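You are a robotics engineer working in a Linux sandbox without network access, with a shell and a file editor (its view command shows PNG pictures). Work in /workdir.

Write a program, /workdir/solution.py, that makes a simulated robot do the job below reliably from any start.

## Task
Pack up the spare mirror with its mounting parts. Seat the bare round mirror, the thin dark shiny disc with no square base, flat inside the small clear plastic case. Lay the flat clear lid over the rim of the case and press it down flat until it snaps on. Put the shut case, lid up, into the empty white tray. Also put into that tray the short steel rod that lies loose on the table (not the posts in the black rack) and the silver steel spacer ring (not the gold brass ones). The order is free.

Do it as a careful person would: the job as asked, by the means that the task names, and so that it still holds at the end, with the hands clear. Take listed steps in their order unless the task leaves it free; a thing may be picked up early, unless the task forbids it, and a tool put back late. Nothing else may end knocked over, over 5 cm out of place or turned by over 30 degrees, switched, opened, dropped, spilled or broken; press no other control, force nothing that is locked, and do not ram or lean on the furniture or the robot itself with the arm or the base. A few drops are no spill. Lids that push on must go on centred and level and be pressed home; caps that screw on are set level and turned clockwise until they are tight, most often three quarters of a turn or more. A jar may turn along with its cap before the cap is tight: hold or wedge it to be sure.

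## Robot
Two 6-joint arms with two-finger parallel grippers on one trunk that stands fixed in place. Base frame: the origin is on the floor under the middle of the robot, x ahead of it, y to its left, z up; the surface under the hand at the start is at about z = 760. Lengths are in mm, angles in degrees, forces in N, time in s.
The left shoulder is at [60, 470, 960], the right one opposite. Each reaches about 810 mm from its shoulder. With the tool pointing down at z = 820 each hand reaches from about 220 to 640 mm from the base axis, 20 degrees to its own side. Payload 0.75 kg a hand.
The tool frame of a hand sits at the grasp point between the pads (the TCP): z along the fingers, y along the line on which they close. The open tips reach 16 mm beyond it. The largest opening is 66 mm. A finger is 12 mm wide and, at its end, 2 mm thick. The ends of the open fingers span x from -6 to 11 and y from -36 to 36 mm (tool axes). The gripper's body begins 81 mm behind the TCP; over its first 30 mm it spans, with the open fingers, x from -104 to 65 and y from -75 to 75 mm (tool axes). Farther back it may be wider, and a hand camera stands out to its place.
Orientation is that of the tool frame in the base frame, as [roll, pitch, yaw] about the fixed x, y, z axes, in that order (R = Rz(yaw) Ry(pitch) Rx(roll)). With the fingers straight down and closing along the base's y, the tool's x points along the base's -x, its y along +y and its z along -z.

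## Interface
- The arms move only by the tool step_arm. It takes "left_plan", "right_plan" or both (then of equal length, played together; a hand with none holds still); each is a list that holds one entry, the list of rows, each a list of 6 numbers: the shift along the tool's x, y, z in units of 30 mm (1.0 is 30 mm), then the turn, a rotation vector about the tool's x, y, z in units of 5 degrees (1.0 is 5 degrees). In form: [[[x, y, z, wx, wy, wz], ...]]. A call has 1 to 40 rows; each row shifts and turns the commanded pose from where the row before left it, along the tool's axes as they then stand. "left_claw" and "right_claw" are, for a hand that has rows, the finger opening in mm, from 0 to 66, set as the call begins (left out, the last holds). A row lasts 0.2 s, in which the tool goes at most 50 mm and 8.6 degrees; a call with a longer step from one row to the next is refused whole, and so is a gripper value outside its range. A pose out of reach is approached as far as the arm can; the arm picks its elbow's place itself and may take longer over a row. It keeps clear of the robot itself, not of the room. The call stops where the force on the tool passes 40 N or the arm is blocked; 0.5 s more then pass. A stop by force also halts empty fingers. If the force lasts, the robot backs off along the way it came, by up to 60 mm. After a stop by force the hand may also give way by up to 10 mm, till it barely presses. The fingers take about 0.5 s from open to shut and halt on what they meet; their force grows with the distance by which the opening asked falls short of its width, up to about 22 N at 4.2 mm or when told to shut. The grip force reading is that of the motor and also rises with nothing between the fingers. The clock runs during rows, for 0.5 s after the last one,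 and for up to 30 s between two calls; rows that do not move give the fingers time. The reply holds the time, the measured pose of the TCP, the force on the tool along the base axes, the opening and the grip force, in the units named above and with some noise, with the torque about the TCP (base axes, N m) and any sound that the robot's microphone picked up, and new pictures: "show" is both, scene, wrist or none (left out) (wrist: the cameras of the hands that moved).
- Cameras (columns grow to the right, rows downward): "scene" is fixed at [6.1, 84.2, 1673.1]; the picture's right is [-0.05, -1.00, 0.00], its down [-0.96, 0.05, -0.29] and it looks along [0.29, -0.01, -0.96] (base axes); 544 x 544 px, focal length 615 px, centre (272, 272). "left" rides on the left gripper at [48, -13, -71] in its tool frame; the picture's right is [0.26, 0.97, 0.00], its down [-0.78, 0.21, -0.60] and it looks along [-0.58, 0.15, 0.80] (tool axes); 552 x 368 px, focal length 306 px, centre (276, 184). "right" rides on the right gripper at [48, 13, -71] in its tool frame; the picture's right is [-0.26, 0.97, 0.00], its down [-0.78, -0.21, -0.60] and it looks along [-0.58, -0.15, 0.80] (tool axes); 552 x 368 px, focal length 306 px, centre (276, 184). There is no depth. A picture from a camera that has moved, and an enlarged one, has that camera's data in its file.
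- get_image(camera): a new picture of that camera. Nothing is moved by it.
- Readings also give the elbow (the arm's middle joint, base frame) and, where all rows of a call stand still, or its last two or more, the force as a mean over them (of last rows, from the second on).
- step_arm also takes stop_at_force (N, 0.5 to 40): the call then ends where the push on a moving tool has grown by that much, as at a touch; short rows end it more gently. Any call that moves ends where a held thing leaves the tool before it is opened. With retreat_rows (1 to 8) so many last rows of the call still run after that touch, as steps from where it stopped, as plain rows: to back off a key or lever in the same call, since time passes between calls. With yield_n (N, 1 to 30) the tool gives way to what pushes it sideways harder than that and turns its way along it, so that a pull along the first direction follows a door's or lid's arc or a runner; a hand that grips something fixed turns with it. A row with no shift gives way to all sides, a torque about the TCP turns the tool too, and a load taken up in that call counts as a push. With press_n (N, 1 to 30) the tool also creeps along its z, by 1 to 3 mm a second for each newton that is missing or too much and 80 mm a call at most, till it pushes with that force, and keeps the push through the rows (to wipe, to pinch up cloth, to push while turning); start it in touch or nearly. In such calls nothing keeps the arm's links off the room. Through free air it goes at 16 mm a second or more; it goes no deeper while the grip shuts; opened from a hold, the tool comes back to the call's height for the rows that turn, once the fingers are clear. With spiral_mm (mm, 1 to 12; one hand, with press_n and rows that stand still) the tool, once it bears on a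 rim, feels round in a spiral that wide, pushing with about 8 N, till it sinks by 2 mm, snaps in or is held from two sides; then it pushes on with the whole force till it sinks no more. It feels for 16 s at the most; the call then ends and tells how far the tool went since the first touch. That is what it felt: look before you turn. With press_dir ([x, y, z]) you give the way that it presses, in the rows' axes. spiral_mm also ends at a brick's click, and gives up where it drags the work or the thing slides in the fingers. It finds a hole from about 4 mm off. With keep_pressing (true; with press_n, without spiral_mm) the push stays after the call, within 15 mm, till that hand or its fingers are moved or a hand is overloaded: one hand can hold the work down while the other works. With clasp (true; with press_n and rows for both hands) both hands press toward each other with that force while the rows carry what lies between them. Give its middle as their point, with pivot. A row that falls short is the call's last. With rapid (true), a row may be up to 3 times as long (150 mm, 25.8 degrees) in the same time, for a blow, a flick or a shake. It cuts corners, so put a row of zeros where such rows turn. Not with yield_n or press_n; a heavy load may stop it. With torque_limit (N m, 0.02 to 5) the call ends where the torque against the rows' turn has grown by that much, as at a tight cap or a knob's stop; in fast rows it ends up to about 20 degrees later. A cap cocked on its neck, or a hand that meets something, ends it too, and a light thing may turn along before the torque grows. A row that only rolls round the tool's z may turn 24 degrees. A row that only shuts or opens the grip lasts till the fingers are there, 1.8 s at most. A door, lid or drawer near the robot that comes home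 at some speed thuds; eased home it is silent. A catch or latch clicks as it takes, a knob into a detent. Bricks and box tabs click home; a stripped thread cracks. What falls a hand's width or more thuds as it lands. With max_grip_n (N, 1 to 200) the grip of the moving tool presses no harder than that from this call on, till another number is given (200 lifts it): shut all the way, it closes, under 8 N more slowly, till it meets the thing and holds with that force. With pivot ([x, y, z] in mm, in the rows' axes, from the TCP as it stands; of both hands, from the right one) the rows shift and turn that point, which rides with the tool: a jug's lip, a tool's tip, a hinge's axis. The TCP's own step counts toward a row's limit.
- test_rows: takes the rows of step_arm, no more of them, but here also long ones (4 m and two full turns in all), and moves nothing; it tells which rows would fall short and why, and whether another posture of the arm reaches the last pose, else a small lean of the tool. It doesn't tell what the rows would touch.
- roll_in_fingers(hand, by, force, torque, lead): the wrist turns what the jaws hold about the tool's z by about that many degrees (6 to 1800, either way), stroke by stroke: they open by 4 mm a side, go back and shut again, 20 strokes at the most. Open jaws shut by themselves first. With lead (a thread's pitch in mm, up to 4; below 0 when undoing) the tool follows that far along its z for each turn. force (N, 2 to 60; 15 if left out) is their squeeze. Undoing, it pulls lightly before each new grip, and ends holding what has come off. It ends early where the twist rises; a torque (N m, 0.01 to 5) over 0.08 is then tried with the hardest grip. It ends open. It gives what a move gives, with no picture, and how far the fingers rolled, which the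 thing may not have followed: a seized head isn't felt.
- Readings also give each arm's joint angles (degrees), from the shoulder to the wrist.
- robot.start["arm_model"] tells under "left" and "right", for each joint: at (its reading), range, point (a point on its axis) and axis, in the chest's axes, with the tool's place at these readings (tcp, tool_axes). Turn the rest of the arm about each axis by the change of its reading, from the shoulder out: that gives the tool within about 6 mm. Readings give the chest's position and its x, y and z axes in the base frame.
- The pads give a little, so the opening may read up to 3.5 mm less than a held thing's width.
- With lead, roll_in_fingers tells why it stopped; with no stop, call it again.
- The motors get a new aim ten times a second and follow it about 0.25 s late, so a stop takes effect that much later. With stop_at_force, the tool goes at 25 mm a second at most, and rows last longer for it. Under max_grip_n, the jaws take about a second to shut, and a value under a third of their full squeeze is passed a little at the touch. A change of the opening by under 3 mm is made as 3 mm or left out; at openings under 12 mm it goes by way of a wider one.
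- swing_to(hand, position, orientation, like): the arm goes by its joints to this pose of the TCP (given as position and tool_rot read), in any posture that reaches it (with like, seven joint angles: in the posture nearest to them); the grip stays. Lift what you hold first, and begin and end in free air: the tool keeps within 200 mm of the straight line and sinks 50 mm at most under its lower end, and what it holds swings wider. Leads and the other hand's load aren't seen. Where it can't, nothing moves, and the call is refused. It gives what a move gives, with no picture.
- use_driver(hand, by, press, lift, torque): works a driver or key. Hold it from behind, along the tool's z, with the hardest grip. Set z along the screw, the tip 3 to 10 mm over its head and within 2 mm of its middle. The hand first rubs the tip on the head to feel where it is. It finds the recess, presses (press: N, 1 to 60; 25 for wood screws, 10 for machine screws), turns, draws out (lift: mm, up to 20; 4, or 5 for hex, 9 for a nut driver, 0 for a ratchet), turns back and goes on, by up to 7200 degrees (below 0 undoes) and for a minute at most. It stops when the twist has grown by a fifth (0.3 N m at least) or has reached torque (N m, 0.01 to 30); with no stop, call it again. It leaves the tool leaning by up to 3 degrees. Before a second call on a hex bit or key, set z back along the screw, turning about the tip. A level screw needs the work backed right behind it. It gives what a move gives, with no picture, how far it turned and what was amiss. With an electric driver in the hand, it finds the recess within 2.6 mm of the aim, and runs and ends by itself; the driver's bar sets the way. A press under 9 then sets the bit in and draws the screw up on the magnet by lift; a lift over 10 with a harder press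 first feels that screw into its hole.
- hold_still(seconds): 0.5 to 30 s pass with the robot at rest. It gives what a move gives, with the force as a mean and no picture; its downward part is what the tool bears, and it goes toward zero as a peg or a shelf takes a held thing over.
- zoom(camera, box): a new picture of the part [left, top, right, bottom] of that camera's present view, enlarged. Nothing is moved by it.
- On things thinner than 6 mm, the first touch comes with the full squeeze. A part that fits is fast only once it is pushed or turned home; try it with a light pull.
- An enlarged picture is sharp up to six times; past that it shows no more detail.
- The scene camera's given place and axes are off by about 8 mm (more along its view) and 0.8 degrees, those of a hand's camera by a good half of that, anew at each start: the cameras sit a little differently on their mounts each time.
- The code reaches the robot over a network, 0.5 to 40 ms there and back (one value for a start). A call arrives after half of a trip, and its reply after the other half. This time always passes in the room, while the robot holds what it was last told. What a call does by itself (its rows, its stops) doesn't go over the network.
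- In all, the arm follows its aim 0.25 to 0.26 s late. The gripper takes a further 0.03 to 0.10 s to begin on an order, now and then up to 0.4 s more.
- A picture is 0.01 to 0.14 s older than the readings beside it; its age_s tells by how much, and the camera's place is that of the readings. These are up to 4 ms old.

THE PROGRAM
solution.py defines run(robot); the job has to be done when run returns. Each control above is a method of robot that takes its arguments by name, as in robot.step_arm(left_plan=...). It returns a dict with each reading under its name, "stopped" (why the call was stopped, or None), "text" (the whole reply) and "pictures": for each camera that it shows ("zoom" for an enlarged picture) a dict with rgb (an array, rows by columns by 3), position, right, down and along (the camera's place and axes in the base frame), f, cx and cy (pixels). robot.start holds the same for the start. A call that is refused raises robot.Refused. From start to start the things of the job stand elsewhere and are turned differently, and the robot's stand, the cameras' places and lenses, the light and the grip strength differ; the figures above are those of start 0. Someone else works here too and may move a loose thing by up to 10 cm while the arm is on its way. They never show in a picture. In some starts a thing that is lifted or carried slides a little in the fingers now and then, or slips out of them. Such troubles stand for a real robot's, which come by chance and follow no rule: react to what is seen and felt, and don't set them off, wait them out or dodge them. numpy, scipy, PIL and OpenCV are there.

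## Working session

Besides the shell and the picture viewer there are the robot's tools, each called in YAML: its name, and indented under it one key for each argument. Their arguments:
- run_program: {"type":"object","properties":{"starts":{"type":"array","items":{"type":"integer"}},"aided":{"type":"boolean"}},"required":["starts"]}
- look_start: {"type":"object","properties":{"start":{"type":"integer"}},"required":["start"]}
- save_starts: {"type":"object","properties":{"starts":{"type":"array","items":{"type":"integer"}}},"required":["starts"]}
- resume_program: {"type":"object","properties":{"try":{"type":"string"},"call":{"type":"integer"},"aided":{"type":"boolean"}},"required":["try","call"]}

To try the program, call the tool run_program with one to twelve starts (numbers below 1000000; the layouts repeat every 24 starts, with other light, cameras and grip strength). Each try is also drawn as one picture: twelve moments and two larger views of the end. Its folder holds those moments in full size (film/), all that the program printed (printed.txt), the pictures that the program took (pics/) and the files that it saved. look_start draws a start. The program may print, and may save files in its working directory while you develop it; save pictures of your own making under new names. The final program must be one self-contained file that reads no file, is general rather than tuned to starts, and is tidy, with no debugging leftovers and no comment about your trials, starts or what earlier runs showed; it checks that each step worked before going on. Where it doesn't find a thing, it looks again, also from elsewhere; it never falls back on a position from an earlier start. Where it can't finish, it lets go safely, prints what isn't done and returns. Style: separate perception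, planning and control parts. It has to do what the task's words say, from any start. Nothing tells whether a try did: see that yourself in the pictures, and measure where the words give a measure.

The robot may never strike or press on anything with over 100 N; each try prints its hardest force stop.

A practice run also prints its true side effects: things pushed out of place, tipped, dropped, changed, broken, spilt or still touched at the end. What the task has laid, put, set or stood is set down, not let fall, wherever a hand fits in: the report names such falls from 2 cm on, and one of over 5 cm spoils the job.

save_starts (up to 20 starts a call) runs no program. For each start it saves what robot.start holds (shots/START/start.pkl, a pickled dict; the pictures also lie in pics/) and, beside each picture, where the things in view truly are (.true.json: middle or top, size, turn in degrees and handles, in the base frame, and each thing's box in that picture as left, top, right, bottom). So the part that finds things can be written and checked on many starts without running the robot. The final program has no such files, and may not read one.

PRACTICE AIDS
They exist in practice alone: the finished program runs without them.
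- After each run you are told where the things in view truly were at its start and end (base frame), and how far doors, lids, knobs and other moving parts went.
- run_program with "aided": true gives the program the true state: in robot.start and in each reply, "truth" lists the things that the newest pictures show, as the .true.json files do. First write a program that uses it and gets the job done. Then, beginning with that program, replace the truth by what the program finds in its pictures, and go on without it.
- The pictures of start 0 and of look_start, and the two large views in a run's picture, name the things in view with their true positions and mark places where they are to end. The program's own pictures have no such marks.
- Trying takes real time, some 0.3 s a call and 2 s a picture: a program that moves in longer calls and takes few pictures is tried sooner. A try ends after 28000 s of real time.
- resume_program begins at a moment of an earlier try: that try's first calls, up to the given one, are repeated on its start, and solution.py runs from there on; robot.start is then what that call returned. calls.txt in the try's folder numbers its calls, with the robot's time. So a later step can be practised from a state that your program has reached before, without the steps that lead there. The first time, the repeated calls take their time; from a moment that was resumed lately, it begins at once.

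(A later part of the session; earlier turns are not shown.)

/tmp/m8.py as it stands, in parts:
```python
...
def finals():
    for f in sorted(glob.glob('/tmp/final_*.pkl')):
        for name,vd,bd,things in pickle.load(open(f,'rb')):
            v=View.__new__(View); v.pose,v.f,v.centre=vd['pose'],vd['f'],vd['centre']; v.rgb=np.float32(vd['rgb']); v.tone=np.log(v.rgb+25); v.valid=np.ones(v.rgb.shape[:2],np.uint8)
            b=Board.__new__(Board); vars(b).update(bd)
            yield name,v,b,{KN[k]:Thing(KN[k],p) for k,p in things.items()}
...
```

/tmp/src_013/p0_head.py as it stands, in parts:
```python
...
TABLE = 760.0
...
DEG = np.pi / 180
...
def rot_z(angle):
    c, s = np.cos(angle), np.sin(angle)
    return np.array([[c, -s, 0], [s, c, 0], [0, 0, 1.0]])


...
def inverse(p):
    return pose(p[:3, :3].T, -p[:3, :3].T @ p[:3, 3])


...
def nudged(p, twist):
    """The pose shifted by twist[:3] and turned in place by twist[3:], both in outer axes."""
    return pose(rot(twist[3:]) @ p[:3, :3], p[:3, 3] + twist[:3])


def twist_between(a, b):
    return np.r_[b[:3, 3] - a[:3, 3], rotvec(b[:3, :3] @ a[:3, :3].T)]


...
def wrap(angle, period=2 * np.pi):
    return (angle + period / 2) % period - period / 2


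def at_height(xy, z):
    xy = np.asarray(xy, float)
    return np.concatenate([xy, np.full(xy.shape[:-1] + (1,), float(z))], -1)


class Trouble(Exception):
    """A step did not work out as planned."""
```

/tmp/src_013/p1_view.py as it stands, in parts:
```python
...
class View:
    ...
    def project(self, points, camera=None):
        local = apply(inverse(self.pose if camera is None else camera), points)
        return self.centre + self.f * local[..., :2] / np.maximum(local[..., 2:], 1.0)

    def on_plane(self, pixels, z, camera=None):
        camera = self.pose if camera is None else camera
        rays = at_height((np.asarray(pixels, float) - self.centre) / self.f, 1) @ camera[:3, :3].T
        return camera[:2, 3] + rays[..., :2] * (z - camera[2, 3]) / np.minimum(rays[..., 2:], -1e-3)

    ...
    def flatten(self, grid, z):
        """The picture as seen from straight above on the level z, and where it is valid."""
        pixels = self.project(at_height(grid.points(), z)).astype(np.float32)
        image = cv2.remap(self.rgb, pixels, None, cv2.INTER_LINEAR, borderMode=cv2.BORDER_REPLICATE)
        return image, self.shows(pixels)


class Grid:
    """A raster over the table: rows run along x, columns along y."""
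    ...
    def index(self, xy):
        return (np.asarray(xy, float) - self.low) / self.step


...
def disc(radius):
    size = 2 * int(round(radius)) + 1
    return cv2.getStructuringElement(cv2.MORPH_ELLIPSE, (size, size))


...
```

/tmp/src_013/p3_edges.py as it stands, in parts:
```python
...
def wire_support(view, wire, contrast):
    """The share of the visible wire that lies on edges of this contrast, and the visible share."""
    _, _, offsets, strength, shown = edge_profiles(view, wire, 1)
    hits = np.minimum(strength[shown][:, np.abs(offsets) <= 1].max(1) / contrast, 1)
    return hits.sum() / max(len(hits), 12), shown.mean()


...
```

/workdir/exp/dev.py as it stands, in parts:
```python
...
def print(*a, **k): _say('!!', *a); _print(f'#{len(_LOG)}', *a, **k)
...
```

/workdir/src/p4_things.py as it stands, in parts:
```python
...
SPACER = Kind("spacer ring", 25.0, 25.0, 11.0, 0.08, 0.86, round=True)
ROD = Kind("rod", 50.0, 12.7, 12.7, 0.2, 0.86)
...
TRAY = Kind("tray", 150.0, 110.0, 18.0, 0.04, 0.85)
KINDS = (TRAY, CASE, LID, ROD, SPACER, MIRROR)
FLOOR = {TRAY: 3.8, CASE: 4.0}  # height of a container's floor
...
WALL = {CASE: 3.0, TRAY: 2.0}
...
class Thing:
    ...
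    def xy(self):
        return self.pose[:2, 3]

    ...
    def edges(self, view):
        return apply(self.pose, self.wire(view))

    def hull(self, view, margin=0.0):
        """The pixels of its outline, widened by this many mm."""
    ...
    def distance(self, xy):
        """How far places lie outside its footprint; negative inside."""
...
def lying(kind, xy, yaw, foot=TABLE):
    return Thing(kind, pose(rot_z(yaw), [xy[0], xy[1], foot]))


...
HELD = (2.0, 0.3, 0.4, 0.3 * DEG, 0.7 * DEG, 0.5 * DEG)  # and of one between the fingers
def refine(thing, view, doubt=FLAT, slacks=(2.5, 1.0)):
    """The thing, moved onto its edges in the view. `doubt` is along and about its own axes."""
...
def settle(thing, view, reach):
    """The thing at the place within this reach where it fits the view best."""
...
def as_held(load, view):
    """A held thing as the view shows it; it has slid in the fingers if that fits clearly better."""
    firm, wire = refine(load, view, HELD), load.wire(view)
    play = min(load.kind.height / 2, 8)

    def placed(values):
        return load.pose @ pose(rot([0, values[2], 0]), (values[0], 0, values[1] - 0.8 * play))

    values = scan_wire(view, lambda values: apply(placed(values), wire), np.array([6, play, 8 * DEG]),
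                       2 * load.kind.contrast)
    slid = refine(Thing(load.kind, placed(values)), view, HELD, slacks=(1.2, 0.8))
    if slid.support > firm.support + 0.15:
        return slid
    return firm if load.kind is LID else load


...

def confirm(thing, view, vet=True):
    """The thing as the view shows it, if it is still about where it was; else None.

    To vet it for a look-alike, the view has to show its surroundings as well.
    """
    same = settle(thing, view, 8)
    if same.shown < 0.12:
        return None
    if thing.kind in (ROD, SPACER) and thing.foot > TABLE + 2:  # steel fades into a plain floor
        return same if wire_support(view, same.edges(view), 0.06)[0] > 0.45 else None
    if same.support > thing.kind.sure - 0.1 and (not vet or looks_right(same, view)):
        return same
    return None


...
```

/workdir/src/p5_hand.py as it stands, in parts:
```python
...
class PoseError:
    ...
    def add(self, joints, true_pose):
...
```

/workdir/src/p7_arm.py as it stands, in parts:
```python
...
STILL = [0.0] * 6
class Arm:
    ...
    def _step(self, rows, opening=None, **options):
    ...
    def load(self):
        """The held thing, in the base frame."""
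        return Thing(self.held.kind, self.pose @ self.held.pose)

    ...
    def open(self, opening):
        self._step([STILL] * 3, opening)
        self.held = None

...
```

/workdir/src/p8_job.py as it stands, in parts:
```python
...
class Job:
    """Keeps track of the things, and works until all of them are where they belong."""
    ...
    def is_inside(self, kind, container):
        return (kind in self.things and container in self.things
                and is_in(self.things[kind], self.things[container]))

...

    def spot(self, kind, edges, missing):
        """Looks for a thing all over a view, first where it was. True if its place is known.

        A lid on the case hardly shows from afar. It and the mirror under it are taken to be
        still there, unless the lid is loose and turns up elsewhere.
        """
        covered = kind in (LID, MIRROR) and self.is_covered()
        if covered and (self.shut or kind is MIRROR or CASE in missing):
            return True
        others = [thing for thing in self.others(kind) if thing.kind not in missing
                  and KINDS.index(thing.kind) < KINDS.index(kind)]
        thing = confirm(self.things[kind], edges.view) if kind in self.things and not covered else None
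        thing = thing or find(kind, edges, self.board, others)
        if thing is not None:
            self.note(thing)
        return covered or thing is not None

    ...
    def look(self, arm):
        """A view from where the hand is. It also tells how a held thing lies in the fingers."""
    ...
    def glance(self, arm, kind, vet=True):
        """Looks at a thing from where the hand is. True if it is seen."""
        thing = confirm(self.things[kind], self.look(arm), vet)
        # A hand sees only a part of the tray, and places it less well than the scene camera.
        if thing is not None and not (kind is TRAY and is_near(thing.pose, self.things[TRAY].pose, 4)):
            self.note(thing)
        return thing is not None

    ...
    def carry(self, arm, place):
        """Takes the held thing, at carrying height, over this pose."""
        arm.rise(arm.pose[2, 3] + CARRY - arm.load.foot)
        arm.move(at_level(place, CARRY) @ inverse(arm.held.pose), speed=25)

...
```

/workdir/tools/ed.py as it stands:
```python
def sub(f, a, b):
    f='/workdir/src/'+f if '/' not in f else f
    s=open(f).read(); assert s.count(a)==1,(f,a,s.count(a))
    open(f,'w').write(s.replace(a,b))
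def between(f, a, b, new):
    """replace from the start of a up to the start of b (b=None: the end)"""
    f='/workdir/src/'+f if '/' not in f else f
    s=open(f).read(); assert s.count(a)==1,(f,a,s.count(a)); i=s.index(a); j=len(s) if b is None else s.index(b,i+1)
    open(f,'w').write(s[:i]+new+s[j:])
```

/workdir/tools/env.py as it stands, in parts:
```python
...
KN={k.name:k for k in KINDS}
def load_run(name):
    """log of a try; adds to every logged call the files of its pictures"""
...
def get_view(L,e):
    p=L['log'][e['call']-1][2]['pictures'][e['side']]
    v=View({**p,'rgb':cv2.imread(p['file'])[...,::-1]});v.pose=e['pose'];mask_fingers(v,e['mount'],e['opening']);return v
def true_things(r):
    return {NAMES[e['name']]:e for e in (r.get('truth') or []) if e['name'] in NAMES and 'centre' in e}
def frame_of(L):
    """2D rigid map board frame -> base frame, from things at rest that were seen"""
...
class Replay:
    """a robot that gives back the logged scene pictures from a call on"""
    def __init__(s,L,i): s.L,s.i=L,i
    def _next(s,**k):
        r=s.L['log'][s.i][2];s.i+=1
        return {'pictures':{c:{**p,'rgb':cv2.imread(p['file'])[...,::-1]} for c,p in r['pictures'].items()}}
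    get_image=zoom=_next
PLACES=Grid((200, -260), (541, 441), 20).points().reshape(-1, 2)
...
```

View /workdir/v/a.png

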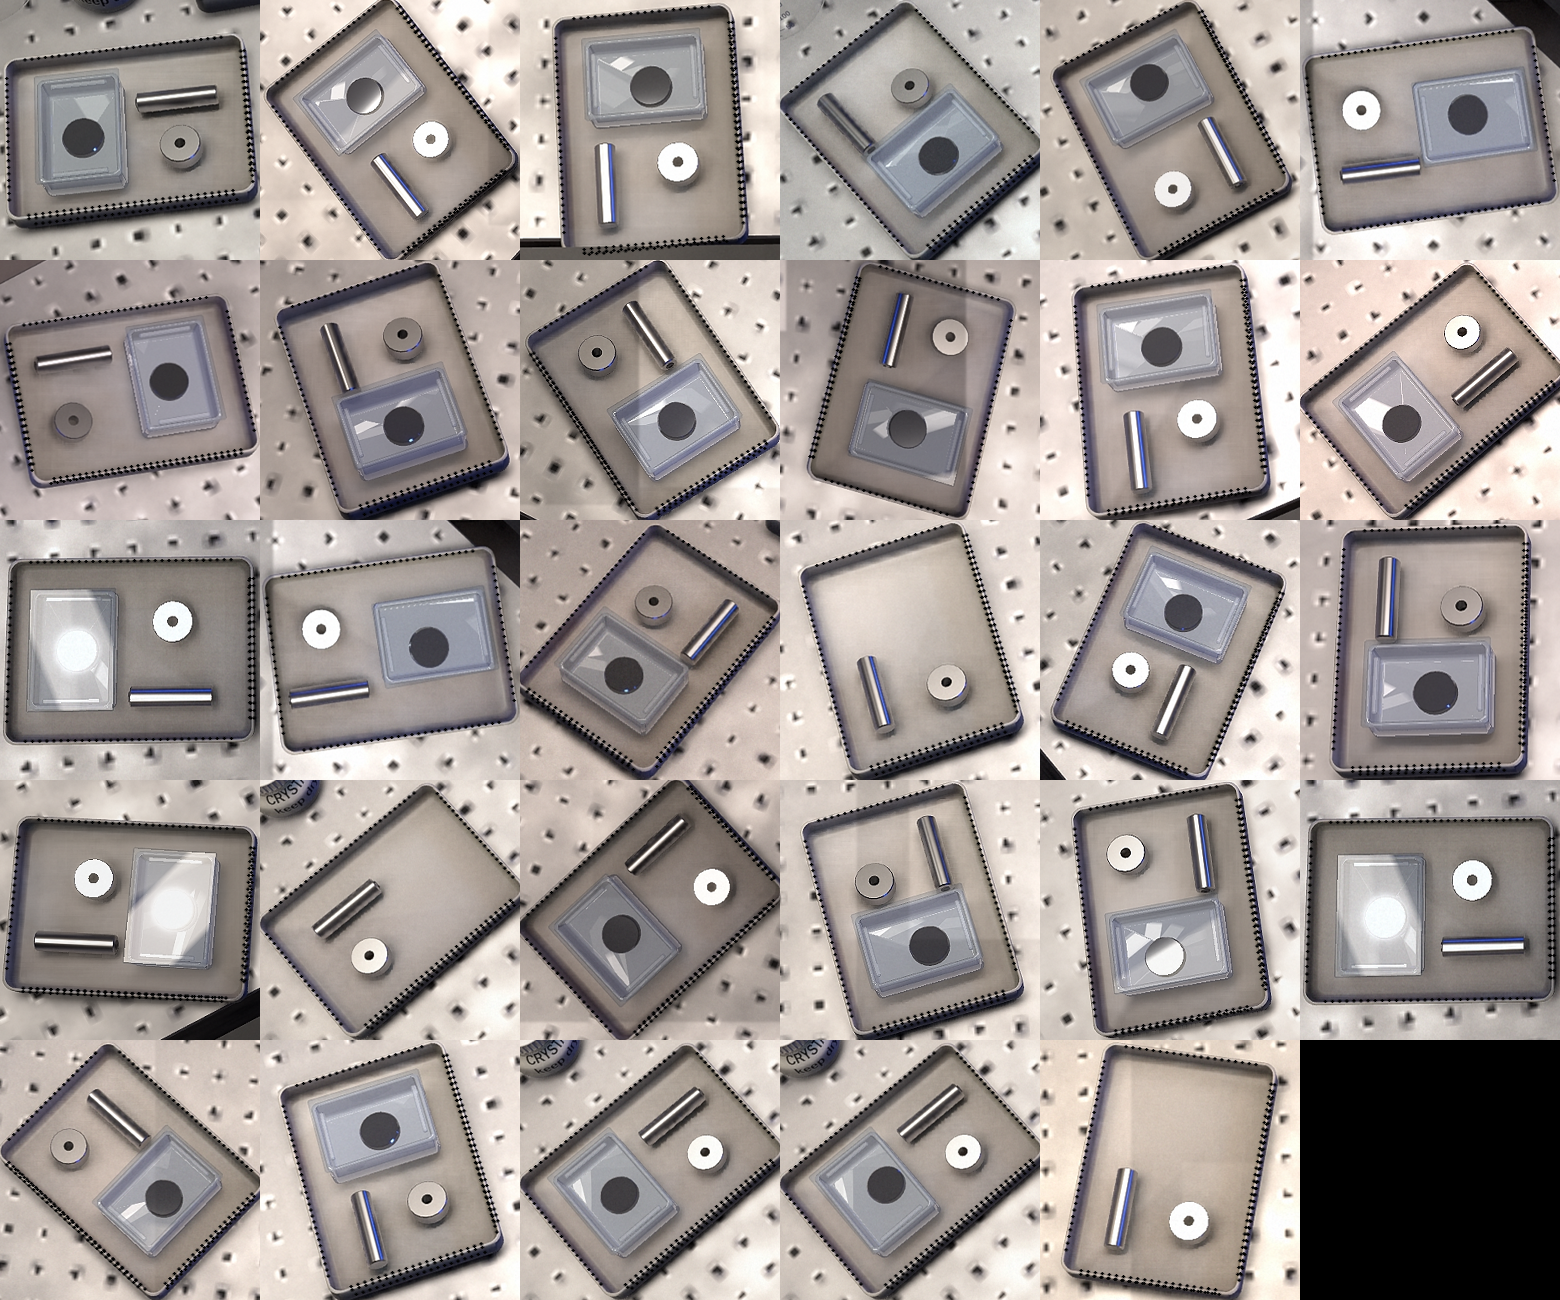

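```bash
cd /workdir; cat > /tmp/rod.py <<'EOF'
def find_rod_in(tray, view, others):
    """The rod in the tray, or None. Its outline fades into the floor, but its gloss stands out."""
    floor, grid = tray.foot + FLOOR[TRAY], Grid(tray.xy - 95, tray.xy + 95, 1.0)
    level, places = floor + 0.7 * ROD.height, grid.points()
    image, valid = view.flatten(grid, level)
    free = np.uint8(valid & (tray.distance(view.on_plane(view.project(at_height(places, level)), tray.foot + TRAY.height)) < -WALL[TRAY]) & (tray.distance(places) < -4))
    for other in others:
        outline = grid.index(view.on_plane(other.hull(view, 1.5), level))
        cv2.fillConvexPoly(free, np.rint(outline[:, ::-1]).astype(np.int32), 0)
    contrast = cv2.morphologyEx(np.log(image.mean(2) + 25), cv2.MORPH_GRADIENT, disc(2))
    blobs, count = ndimage.label((contrast > THR) & (cv2.erode(free, disc(2)) > 0))
    for label in range(1, count + 1):
        points = places[blobs == label]
        if len(points) > 150:
            spreads, axes = np.linalg.eigh(np.cov(points.T))
            width, length = np.sqrt(12 * spreads)
            DBG.append((round(width), round(length)))
            if abs(length - ROD.length) < 15 and width < ROD.width + 8:
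                return lying(ROD, points.mean(0), np.arctan2(axes[1, 1], axes[0, 1]), floor)
    return None
EOF
cat > /tmp/m9.py <<'EOF'
__name__='x'
exec(open('/tmp/m8.py').read()); exec(open('/tmp/rod.py').read())
import os
def truth_at(L,M,s,call):
    for c in range(call-1,len(L['log'])):
        t=true_things(L['log'][c][2]).get('ROD')
        if t:
            z=(t['centre'][0]+1j*t['centre'][1]-M((0,0)))/s; return np.array([z.real,z.imag]),(t['yaw']+90)*DEG-np.angle(s)
def report(r,tr):
    if r is None: return '  --  '+str(DBG)
    l=rot_z(tr[1])[:2,:2].T@(r.xy-tr[0]); return f"{l[0]:4.1f} {l[1]:4.1f} y{wrap(r.yaw-tr[1],np.pi)/DEG:4.1f} {DBG}"
for name,v,b,things in finals():
    if ROD not in things or things[ROD].foot<762: continue
    L=load_run(name); M,s=frame_of(L)
    oth=[t for k,t in things.items() if k not in (TRAY,ROD)]
    last=[i for i,(n,k,r) in enumerate(L['log']) if n=='get_image'][-1]+1
    row=name[2:]
    e=[e for e in L['views'] if e.get('kind')=='rod' and e['thing'][2,3]>762][0]
    hv=get_view(L,e)
    for THR in (0.3,0.5):
        DBG=[]; row+=' | S '+report(find_rod_in(things[TRAY],v,oth),truth_at(L,M,s,last))
        DBG=[]; row+=' H '+report(find_rod_in(things[TRAY],hv,oth),truth_at(L,M,s,e['call']))
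    print(row)
EOF
python3 /tmp/m9.py
```

```text
6_start10 | S   --  [(65, 163), (22, 54)] H  2.0 -1.2 y 0.2 [(13, 52)] | S   --  [(22, 52), (3, 69)] H  2.7 -1.9 y 0.9 [(10, 50)]
6_start11 | S  1.2 -0.1 y-0.9 [(15, 58)] H -0.8 -0.0 y 3.0 [(13, 53)] | S -1.9 -0.3 y-1.0 [(12, 52)] H -1.5  0.4 y 2.2 [(12, 55)]
6_start12 | S  2.5 -0.3 y 0.9 [(80, 167), (15, 59)] H 16.4 -18.3 y 5.6 [(6, 36)] | S -1.5 -0.4 y 0.6 [(10, 54)] H -1.0  0.5 y 1.1 [(12, 52)]
6_start4 | S  2.6  0.6 y 0.2 [(16, 51)] H -17.4 16.3 y-0.0 [(6, 49)] | S  1.6 -0.1 y 0.5 [(14, 51)] H   --  [(10, 34)]
6_start8 | S -3.1  0.7 y 0.2 [(78, 142), (15, 60)] H -5.5 68.3 y 0.6 [(4, 53)] | S -1.4  0.6 y-0.1 [(10, 62)] H -0.9 -0.3 y 1.2 [(10, 54)]
6_start9 | S -2.3  0.6 y-3.9 [(16, 50)] H -14.5 65.0 y13.2 [(16, 57)] | S -0.4 -1.1 y-1.5 [(11, 52)] H -5.3  0.3 y-0.1 [(13, 46)]
9_start13 | S -0.1  0.7 y 0.6 [(14, 56)] H -0.1  0.5 y 1.7 [(13, 54)] | S  0.0  1.5 y 0.3 [(11, 56)] H  0.8  1.5 y 1.3 [(10, 55)]
9_start14 | S -1.9 -0.8 y 0.3 [(16, 50)] H  0.6 -1.4 y 5.7 [(12, 52)] | S -2.1 -0.5 y 0.6 [(14, 50)] H -0.6 -1.6 y 3.6 [(10, 53)]
9_start15 | S  0.0  0.8 y-0.4 [(80, 160), (15, 54)] H -3.3 63.1 y 0.8 [(4, 50)] | S  0.5  0.6 y-0.5 [(13, 55)] H  1.1  1.6 y-1.4 [(13, 56)]
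9_start16 | S  0.6  0.5 y-0.1 [(15, 54)] H  7.4 -63.6 y 0.7 [(4, 53)] | S -0.3 -0.8 y-0.5 [(11, 54)] H -3.1  1.0 y 0.8 [(12, 54)]
9_start17 | S  3.2  0.4 y 3.6 [(16, 58)] H -7.2 70.4 y-2.9 [(3, 55)] | S -1.8 -1.2 y 0.2 [(12, 51)] H -2.9 -0.4 y 2.4 [(12, 52)]
9_start18 | S  0.2 -3.2 y-0.0 [(20, 54)] H  1.6 -0.4 y-0.8 [(15, 54)] | S  0.1 -3.1 y 0.2 [(20, 53)] H  2.7  0.3 y-1.8 [(12, 56)]
9_start19 | S  1.2 -0.0 y 0.4 [(15, 56)] H -0.5  0.4 y 1.1 [(14, 51)] | S -1.2  0.1 y-0.4 [(12, 53)] H -0.9 -0.1 y 1.2 [(12, 53)]
9_start9 | S  0.1  0.9 y-0.3 [(16, 52)] H -2.2 -0.2 y 5.5 [(21, 52), (16, 55)] | S  0.5 -1.2 y-0.4 [(11, 55)] H -1.5 -0.0 y 5.2 [(13, 52)]
0_start21 | S -0.1  2.1 y 2.8 [(77, 172), (20, 52)] H -2.3 -0.1 y 1.8 [(12, 54)] | S -1.2 -0.9 y-0.8 [(13, 52)] H -3.6 -0.1 y 1.1 [(11, 55)]
0_start22 | S  3.0 -0.3 y 0.6 [(15, 60)] H -1.9  0.3 y 1.4 [(13, 54)] | S -0.9 -1.3 y 0.6 [(11, 53)] H -2.1 -0.2 y 1.6 [(12, 54)]
0_start23 | S  3.0  0.3 y 1.7 [(15, 60)] H  3.4  0.7 y 1.0 [(15, 55)] | S -1.1 -0.0 y 1.3 [(14, 52)] H  2.5  0.8 y-1.4 [(13, 48)]
0_start24 | S -1.5 -0.5 y 0.2 [(79, 164), (14, 51)] H -1.0  0.2 y 0.5 [(5, 35), (15, 56)] | S -0.8 -1.2 y 0.6 [(13, 51)] H -1.6  0.0 y-0.3 [(12, 55)]
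0_start25 | S -0.3  1.0 y 1.4 [(16, 55)] H  4.3  1.0 y 1.6 [(15, 64)] | S -0.4  0.2 y 1.9 [(12, 55)] H  0.9  1.5 y-0.2 [(12, 57)]
0_start26 | S   --  [(21, 54), (6, 142)] H -0.1 -0.2 y 0.4 [(14, 56)] | S -0.7  3.0 y-0.1 [(20, 53)] H  0.5  0.4 y-0.8 [(12, 56)]
0_start27 | S -0.9  0.6 y 0.8 [(80, 167), (14, 54)] H  2.2 -0.2 y 3.7 [(14, 52)] | S -0.9  0.6 y-0.0 [(13, 53)] H  1.0 -1.2 y-1.0 [(9, 53)]
0_start28 | S  1.8  0.5 y-0.9 [(16, 51)] H -0.7  0.4 y 2.3 [(12, 54)] | S  2.0  0.4 y-0.6 [(14, 52)] H -8.2 -0.1 y-3.5 [(9, 43)]
0_start29 | S -0.1 -2.1 y 0.7 [(77, 173), (19, 53)] H -1.3 -0.3 y 3.1 [(13, 54)] | S  0.9  0.0 y-1.2 [(13, 53)] H  0.9 -0.5 y 3.7 [(10, 55)]
1_start19 | S  0.9  0.3 y 0.1 [(15, 56)] H -0.6 -0.2 y 3.0 [(13, 52)] | S -1.7  0.6 y-1.4 [(12, 54)] H -1.9 -0.2 y 2.0 [(12, 53)]
1_start20 | S -3.1 -1.6 y-1.0 [(48, 116), (17, 48)] H  2.3 -64.0 y-0.8 [(4, 43)] | S -3.6 -0.1 y 0.6 [(13, 48)] H -1.5 -1.7 y 1.5 [(9, 55)]
1_start22 | S  2.7 -0.1 y 1.1 [(15, 60)] H -2.6  0.1 y 1.1 [(13, 53)] | S -0.8 -0.3 y 0.7 [(13, 53)] H -1.0 -0.0 y 2.1 [(11, 54)]
1_start26 | S   --  [(21, 53), (7, 143)] H -0.3  0.8 y-1.7 [(13, 56)] | S -0.6  2.8 y 0.0 [(21, 53)] H -0.7  1.3 y-2.2 [(11, 57)]
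2_start26 | S   --  [(21, 54), (7, 144)] H -1.3  1.3 y-0.6 [(13, 56)] | S -0.8  3.3 y-0.4 [(20, 52)] H -1.7  1.5 y-1.2 [(11, 56)]
2_start30 | S  3.9  0.4 y 3.5 [(80, 169), (15, 58)] H -4.6 73.8 y-2.4 [(4, 50)] | S  0.2 -1.0 y 0.5 [(12, 52)] H -3.4 -0.2 y 1.3 [(11, 52)]
```

```bash
cd /workdir; cat > /tmp/e9.py <<'EOF'
exec(open('/workdir/tools/ed.py').read())
sub('p4_things.py','''    if thing.kind in (ROD, SPACER) and thing.foot > TABLE + 2:  # steel fades into a plain floor
        return same if wire_support(view, same.edges(view), 0.06)[0] > 0.45 else None
''','''    if thing.kind is SPACER and thing.foot > TABLE + 2:  # its side fades into a plain floor
        return same if same.support > 0.55 else None
''')
sub('p4_things.py','''def confirm(thing, view, vet=True):''','''def find_rod_in(tray, view, others):
    """The rod in the tray, or None. Its outline fades into the floor, but its gloss stands out."""
    floor, grid = tray.foot + FLOOR[TRAY], Grid(tray.xy - 95, tray.xy + 95, 1.0)
    level, places = floor + 0.7 * ROD.height, grid.points()
    image, valid = view.flatten(grid, level)
    at_rim = view.on_plane(view.project(at_height(places, level)), tray.foot + TRAY.height)
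    free = np.uint8(valid & (tray.distance(at_rim) < -WALL[TRAY]) & (tray.distance(places) < -4))
    for other in others:
        outline = grid.index(view.on_plane(other.hull(view, 1.5), level))
        cv2.fillConvexPoly(free, np.rint(outline[:, ::-1]).astype(np.int32), 0)
    contrast = cv2.morphologyEx(np.log(image.mean(2) + 25), cv2.MORPH_GRADIENT, disc(2))
    blobs, count = ndimage.label((contrast > 0.45) & (cv2.erode(free, disc(2)) > 0))
    for label in range(1, count + 1):
        points = places[blobs == label]
        if len(points) > 150:
            variances, axes = np.linalg.eigh(np.cov(points.T))
            width, length = np.sqrt(12 * variances)
            if 7 < width < 24 and abs(length - ROD.length) < 18:
                return lying(ROD, points.mean(0), np.arctan2(axes[1, 1], axes[0, 1]), floor)
    return None


def confirm(thing, view, vet=True):''')
sub('p8_job.py','''        thing = confirm(self.things[kind], edges.view) if kind in self.things and not covered else None
''','''        thing = None if covered else self.recognise(kind, edges.view)
''')
sub('p8_job.py','''    def spot(self, kind''','''    def recognise(self, kind, view, vet=True):
        """A thing as the view shows it about where it was, or the rod anywhere in the tray."""
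        thing = confirm(self.things[kind], view, vet) if kind in self.things else None
        if thing is None and kind is ROD and TRAY in self.things:
            others = [other for other in self.others(ROD) if self.is_inside(other.kind, TRAY)]
            return find_rod_in(self.things[TRAY], view, others)
        return thing

    def spot(self, kind''')
sub('p8_job.py','''        thing = confirm(self.things[kind], self.look(arm), vet)
''','''        thing = self.recognise(kind, self.look(arm), vet)
''')
EOF
python3 /tmp/e9.py; cat > /tmp/m10.py <<'EOF'
__name__='x'
exec(open('/tmp/m8.py').read())
import os
for name,v,b,things in finals():
    L=load_run(name); M,s=frame_of(L)
    j=Job.__new__(Job); j.things=dict(things); row=name
    if ROD in things and things[ROD].foot>762:
        r=j.recognise(ROD,v); row+=f" scene {r and round(np.linalg.norm(r.xy-things[ROD].xy),1)}"
        e=[e for e in L['views'] if e.get('kind')=='rod' and e['thing'][2,3]>762][0]
        j.things[ROD]=Thing(ROD,e['before']); r=j.recognise(ROD,get_view(L,e)); row+=f" hand {r and round(np.linalg.norm(r.xy-things[ROD].xy),1)}"
        row+=f" masked {find_rod_in(things[TRAY],v,[t for k,t in things.items() if k is not TRAY])}"
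    # false alarms in all hand views before the rod went in
    fa=0;n=0; known={}
    for e in L['views']:
        if e.get('load') and e['load'][0]=='rod': break
        if e.get('ok') and e['thing'][2,3]>762 and e['kind'] in('case','spacer ring'): known[e['kind']]=Thing(KN[e['kind']],e['thing'])
        if e['pose'] is None or e.get('load'): continue
        n+=1; fa+=find_rod_in(things[TRAY],get_view(L,e),list(known.values())) is not None
    sp=[round(settle(Thing(SPACER,e['before']),get_view(L,e),8).support,2) for e in L['views'] if e.get('kind')=='spacer ring' and e['thing'][2,3]>762]
    print(row,'false',fa,'of',n,'spacer',sp)
    for e in L['views']:
        if e.get('load') and e['load'][0]!='lid' and e['held0'] is not None and e['pose'] is not None:
            p0=e['pose']@inverse(e['mount'])@e['held0']
            if np.linalg.norm(p0[:3,3]-e['load'][1][:3,3])>0.5:
                k=KN[e['load'][0]];vv=get_view(L,e)
                print('    slid',e['call'],k.name,(inverse(p0)@e['load'][1])[:3,3],refine(Thing(k,p0),vv,HELD).support,refine(Thing(k,e['load'][1]),vv,HELD,slacks=(0.8,)).support)
EOF
python3 /tmp/m10.py
```

```text
016_start10 scene 6.9 hand 10.3 masked None false 0 of 20 spacer [np.float32(0.84)]
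016_start11 scene 9.6 hand 9.9 masked None false 0 of 27 spacer [np.float32(0.88)]
    slid 178 rod [ 2.29 -0.11 -3.42] 0.59794176 0.7613455
016_start12 scene 11.8 hand 11.1 masked None false 0 of 18 spacer [np.float32(0.79)]
016_start4 scene None hand None masked None false 0 of 22 spacer [np.float32(0.84)]
016_start8 scene None hand None masked None false 0 of 22 spacer [np.float32(0.95)]
016_start9 scene 4.9 hand 7.7 masked None false 0 of 22 spacer [np.float32(0.85)]
    slid 182 rod [ 3.08  0.53 -3.51] 0.50829023 0.6945982
019_start13 scene 8.4 hand 8.4 masked None false 0 of 20 spacer [np.float32(0.88)]
019_start14 scene None hand None masked None false 0 of 20 spacer [np.float32(0.83)]
019_start15 scene None hand None masked None false 0 of 20 spacer [np.float32(0.75)]
019_start16 scene 4.7 hand 3.6 masked None false 0 of 20 spacer [np.float32(0.93)]
019_start17 scene 2.4 hand 0.5 masked None false 0 of 27 spacer [np.float32(0.79)]
    slid 193 rod [ 2.64 -0.06 -3.83] 0.47737256 0.6350366
019_start18 scene 3.4 hand 2.5 masked None false 0 of 21 spacer [np.float32(0.86)]
019_start19 scene None hand None masked None false 0 of 8 spacer [np.float32(0.93)]
019_start9 scene 8.4 hand 7.3 masked None false 0 of 25 spacer [np.float32(0.85)]
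020_start21 scene 2.2 hand 3.8 masked None false 0 of 26 spacer [np.float32(0.76)]
020_start22 scene None hand None masked None false 0 of 14 spacer [np.float32(0.75)]
020_start23 scene 3.5 hand 3.0 masked None false 0 of 20 spacer [np.float32(0.91)]
020_start24 scene 0.0 hand None masked None false 0 of 17 spacer [np.float32(0.84)]
020_start25 scene None hand None masked None false 0 of 19 spacer [np.float32(0.89)]
020_start26 scene 0.0 hand 1.0 masked None false 0 of 36 spacer [np.float32(0.87)]
020_start27 scene None hand None masked None false 0 of 25 spacer [np.float32(0.84)]
020_start28 scene None hand None masked None false 0 of 25 spacer [np.float32(0.76)]
020_start29 scene 0.0 hand 0.4 masked None false 0 of 23 spacer [np.float32(0.85)]
021_start19 scene 9.4 hand 8.8 masked None false 0 of 6 spacer [np.float32(0.94)]
021_start20 scene None hand None masked None false 0 of 20 spacer [np.float32(0.89)]
021_start22 scene None hand None masked None false 0 of 8 spacer [np.float32(0.75)]
    slid 59 rod [-3.3  -0.6  -4.34] 0.46732977 0.6442793
021_start26 scene 0.0 hand 1.3 masked None false 0 of 21 spacer [np.float32(0.89)]
022_start26 scene 0.0 hand 1.3 masked None false 0 of 28 spacer [np.float32(0.89)]
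022_start30 scene 0.0 hand 4.1 masked None false 0 of 34 spacer [np.float32(0.81)]
```

```bash
cd /workdir; cat > /tmp/e10.py <<'EOF'
exec(open('/workdir/tools/ed.py').read())
sub('p8_job.py','if self.is_inside(other.kind, TRAY)]','if other.kind is not TRAY]')
sub('p4_things.py','    if slid.support > firm.support + 0.15:','    if slid.support > max(firm.support + 0.15, 0.8):')
EOF
python3 /tmp/e10.py; python3 /tmp/m10.py | cut -c1-60 | grep -v slid
```

```text
016_start10 scene 6.9 hand 10.3 masked None false 0 of 20 sp
016_start11 scene 9.6 hand 9.9 masked None false 0 of 27 spa
016_start12 scene 11.8 hand 11.1 masked None false 0 of 18 s
016_start4 scene 4.9 hand 8.6 masked None false 0 of 22 spac
016_start8 scene 6.2 hand 6.6 masked None false 0 of 22 spac
016_start9 scene 4.9 hand 7.7 masked None false 0 of 22 spac
019_start13 scene 8.4 hand 8.4 masked None false 0 of 20 spa
019_start14 scene 4.8 hand 5.0 masked None false 0 of 20 spa
019_start15 scene 5.2 hand 6.1 masked None false 0 of 20 spa
019_start16 scene 4.7 hand 3.6 masked None false 0 of 20 spa
019_start17 scene 2.4 hand 0.5 masked None false 0 of 27 spa
019_start18 scene 3.4 hand 2.5 masked None false 0 of 21 spa
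019_start19 scene 7.9 hand 7.6 masked None false 0 of 8 spac
019_start9 scene 8.4 hand 7.3 masked None false 0 of 25 spac
020_start21 scene 2.2 hand 3.8 masked None false 0 of 26 spa
020_start22 scene 9.7 hand 8.9 masked None false 0 of 14 spa
020_start23 scene 3.5 hand 3.0 masked None false 0 of 20 spa
020_start24 scene 0.0 hand 3.0 masked None false 0 of 17 spa
020_start25 scene 4.8 hand 5.9 masked None false 0 of 19 spa
020_start26 scene 0.0 hand 1.0 masked None false 0 of 36 spa
020_start27 scene 7.2 hand 9.6 masked None false 0 of 25 spa
020_start28 scene 4.2 hand 7.7 masked None false 0 of 25 spa
020_start29 scene 0.0 hand 0.4 masked None false 0 of 23 spa
021_start19 scene 9.4 hand 8.8 masked None false 0 of 6 spac
021_start20 scene 4.6 hand 6.5 masked None false 0 of 20 spa
021_start22 scene 5.1 hand 5.1 masked None false 0 of 8 spac
021_start26 scene 0.0 hand 1.3 masked None false 0 of 21 spa
022_start26 scene 0.0 hand 1.3 masked None false 0 of 28 spa
022_start30 scene 0.0 hand 4.1 masked None false 0 of 34 spa
```

```bash
cd /workdir; cat > /tmp/e11.py <<'EOF'
exec(open('/workdir/tools/ed.py').read())
sub('p8_job.py','''            others = [other for other in self.others(ROD) if other.kind is not TRAY]
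            return find_rod_in(self.things[TRAY], view, others)
''','''            return find_rod_in(self.things[TRAY], view, self.others(ROD))
''')
sub('p4_things.py','''        outline = grid.index(view.on_plane(other.hull(view, 1.5), level))
        cv2.fillConvexPoly(free, np.rint(outline[:, ::-1]).astype(np.int32), 0)
''','''        if other is not tray and tray.distance(other.xy) < 0:
            outline = grid.index(view.on_plane(other.hull(view, 1.5), level))
            cv2.fillConvexPoly(free, np.rint(outline[:, ::-1]).astype(np.int32), 0)
''')
EOF
python3 /tmp/e11.py; cat > exp/drop.py <<'EOF'
# ---- DEV: every kind falls once on its way
_DROPPED = set()
_lu = Job.line_up
def _lu2(j, arm, base):
    kind = arm.held.kind
    if kind not in _DROPPED:
        _DROPPED.add(kind)
        rng = np.random.default_rng(int(abs(j.robot.start['right_position'][0] * 1000 + j.robot.start['left_force'][0] * 10)) + KINDS.index(kind))
        f = rng.uniform(0.2, 1.0)
        goal = j.goal(arm, base)
        mid = nudged(arm.load.pose, twist_between(arm.load.pose, goal) * f)
        j.carry(arm, mid)
        print(f'DROP {kind.name} at {f:.2f} {arm.load.xy.round()} goal {goal[:2, 3].round()}')
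        arm._step([STILL] * 4, min(66, kind.width + 12))
        raise Trouble('dropped')
    return _lu(j, arm, base)
Job.line_up = _lu2
EOF
tools/build.sh exp/dev.py exp/drop.py
```

```text
2010 solution.py
```

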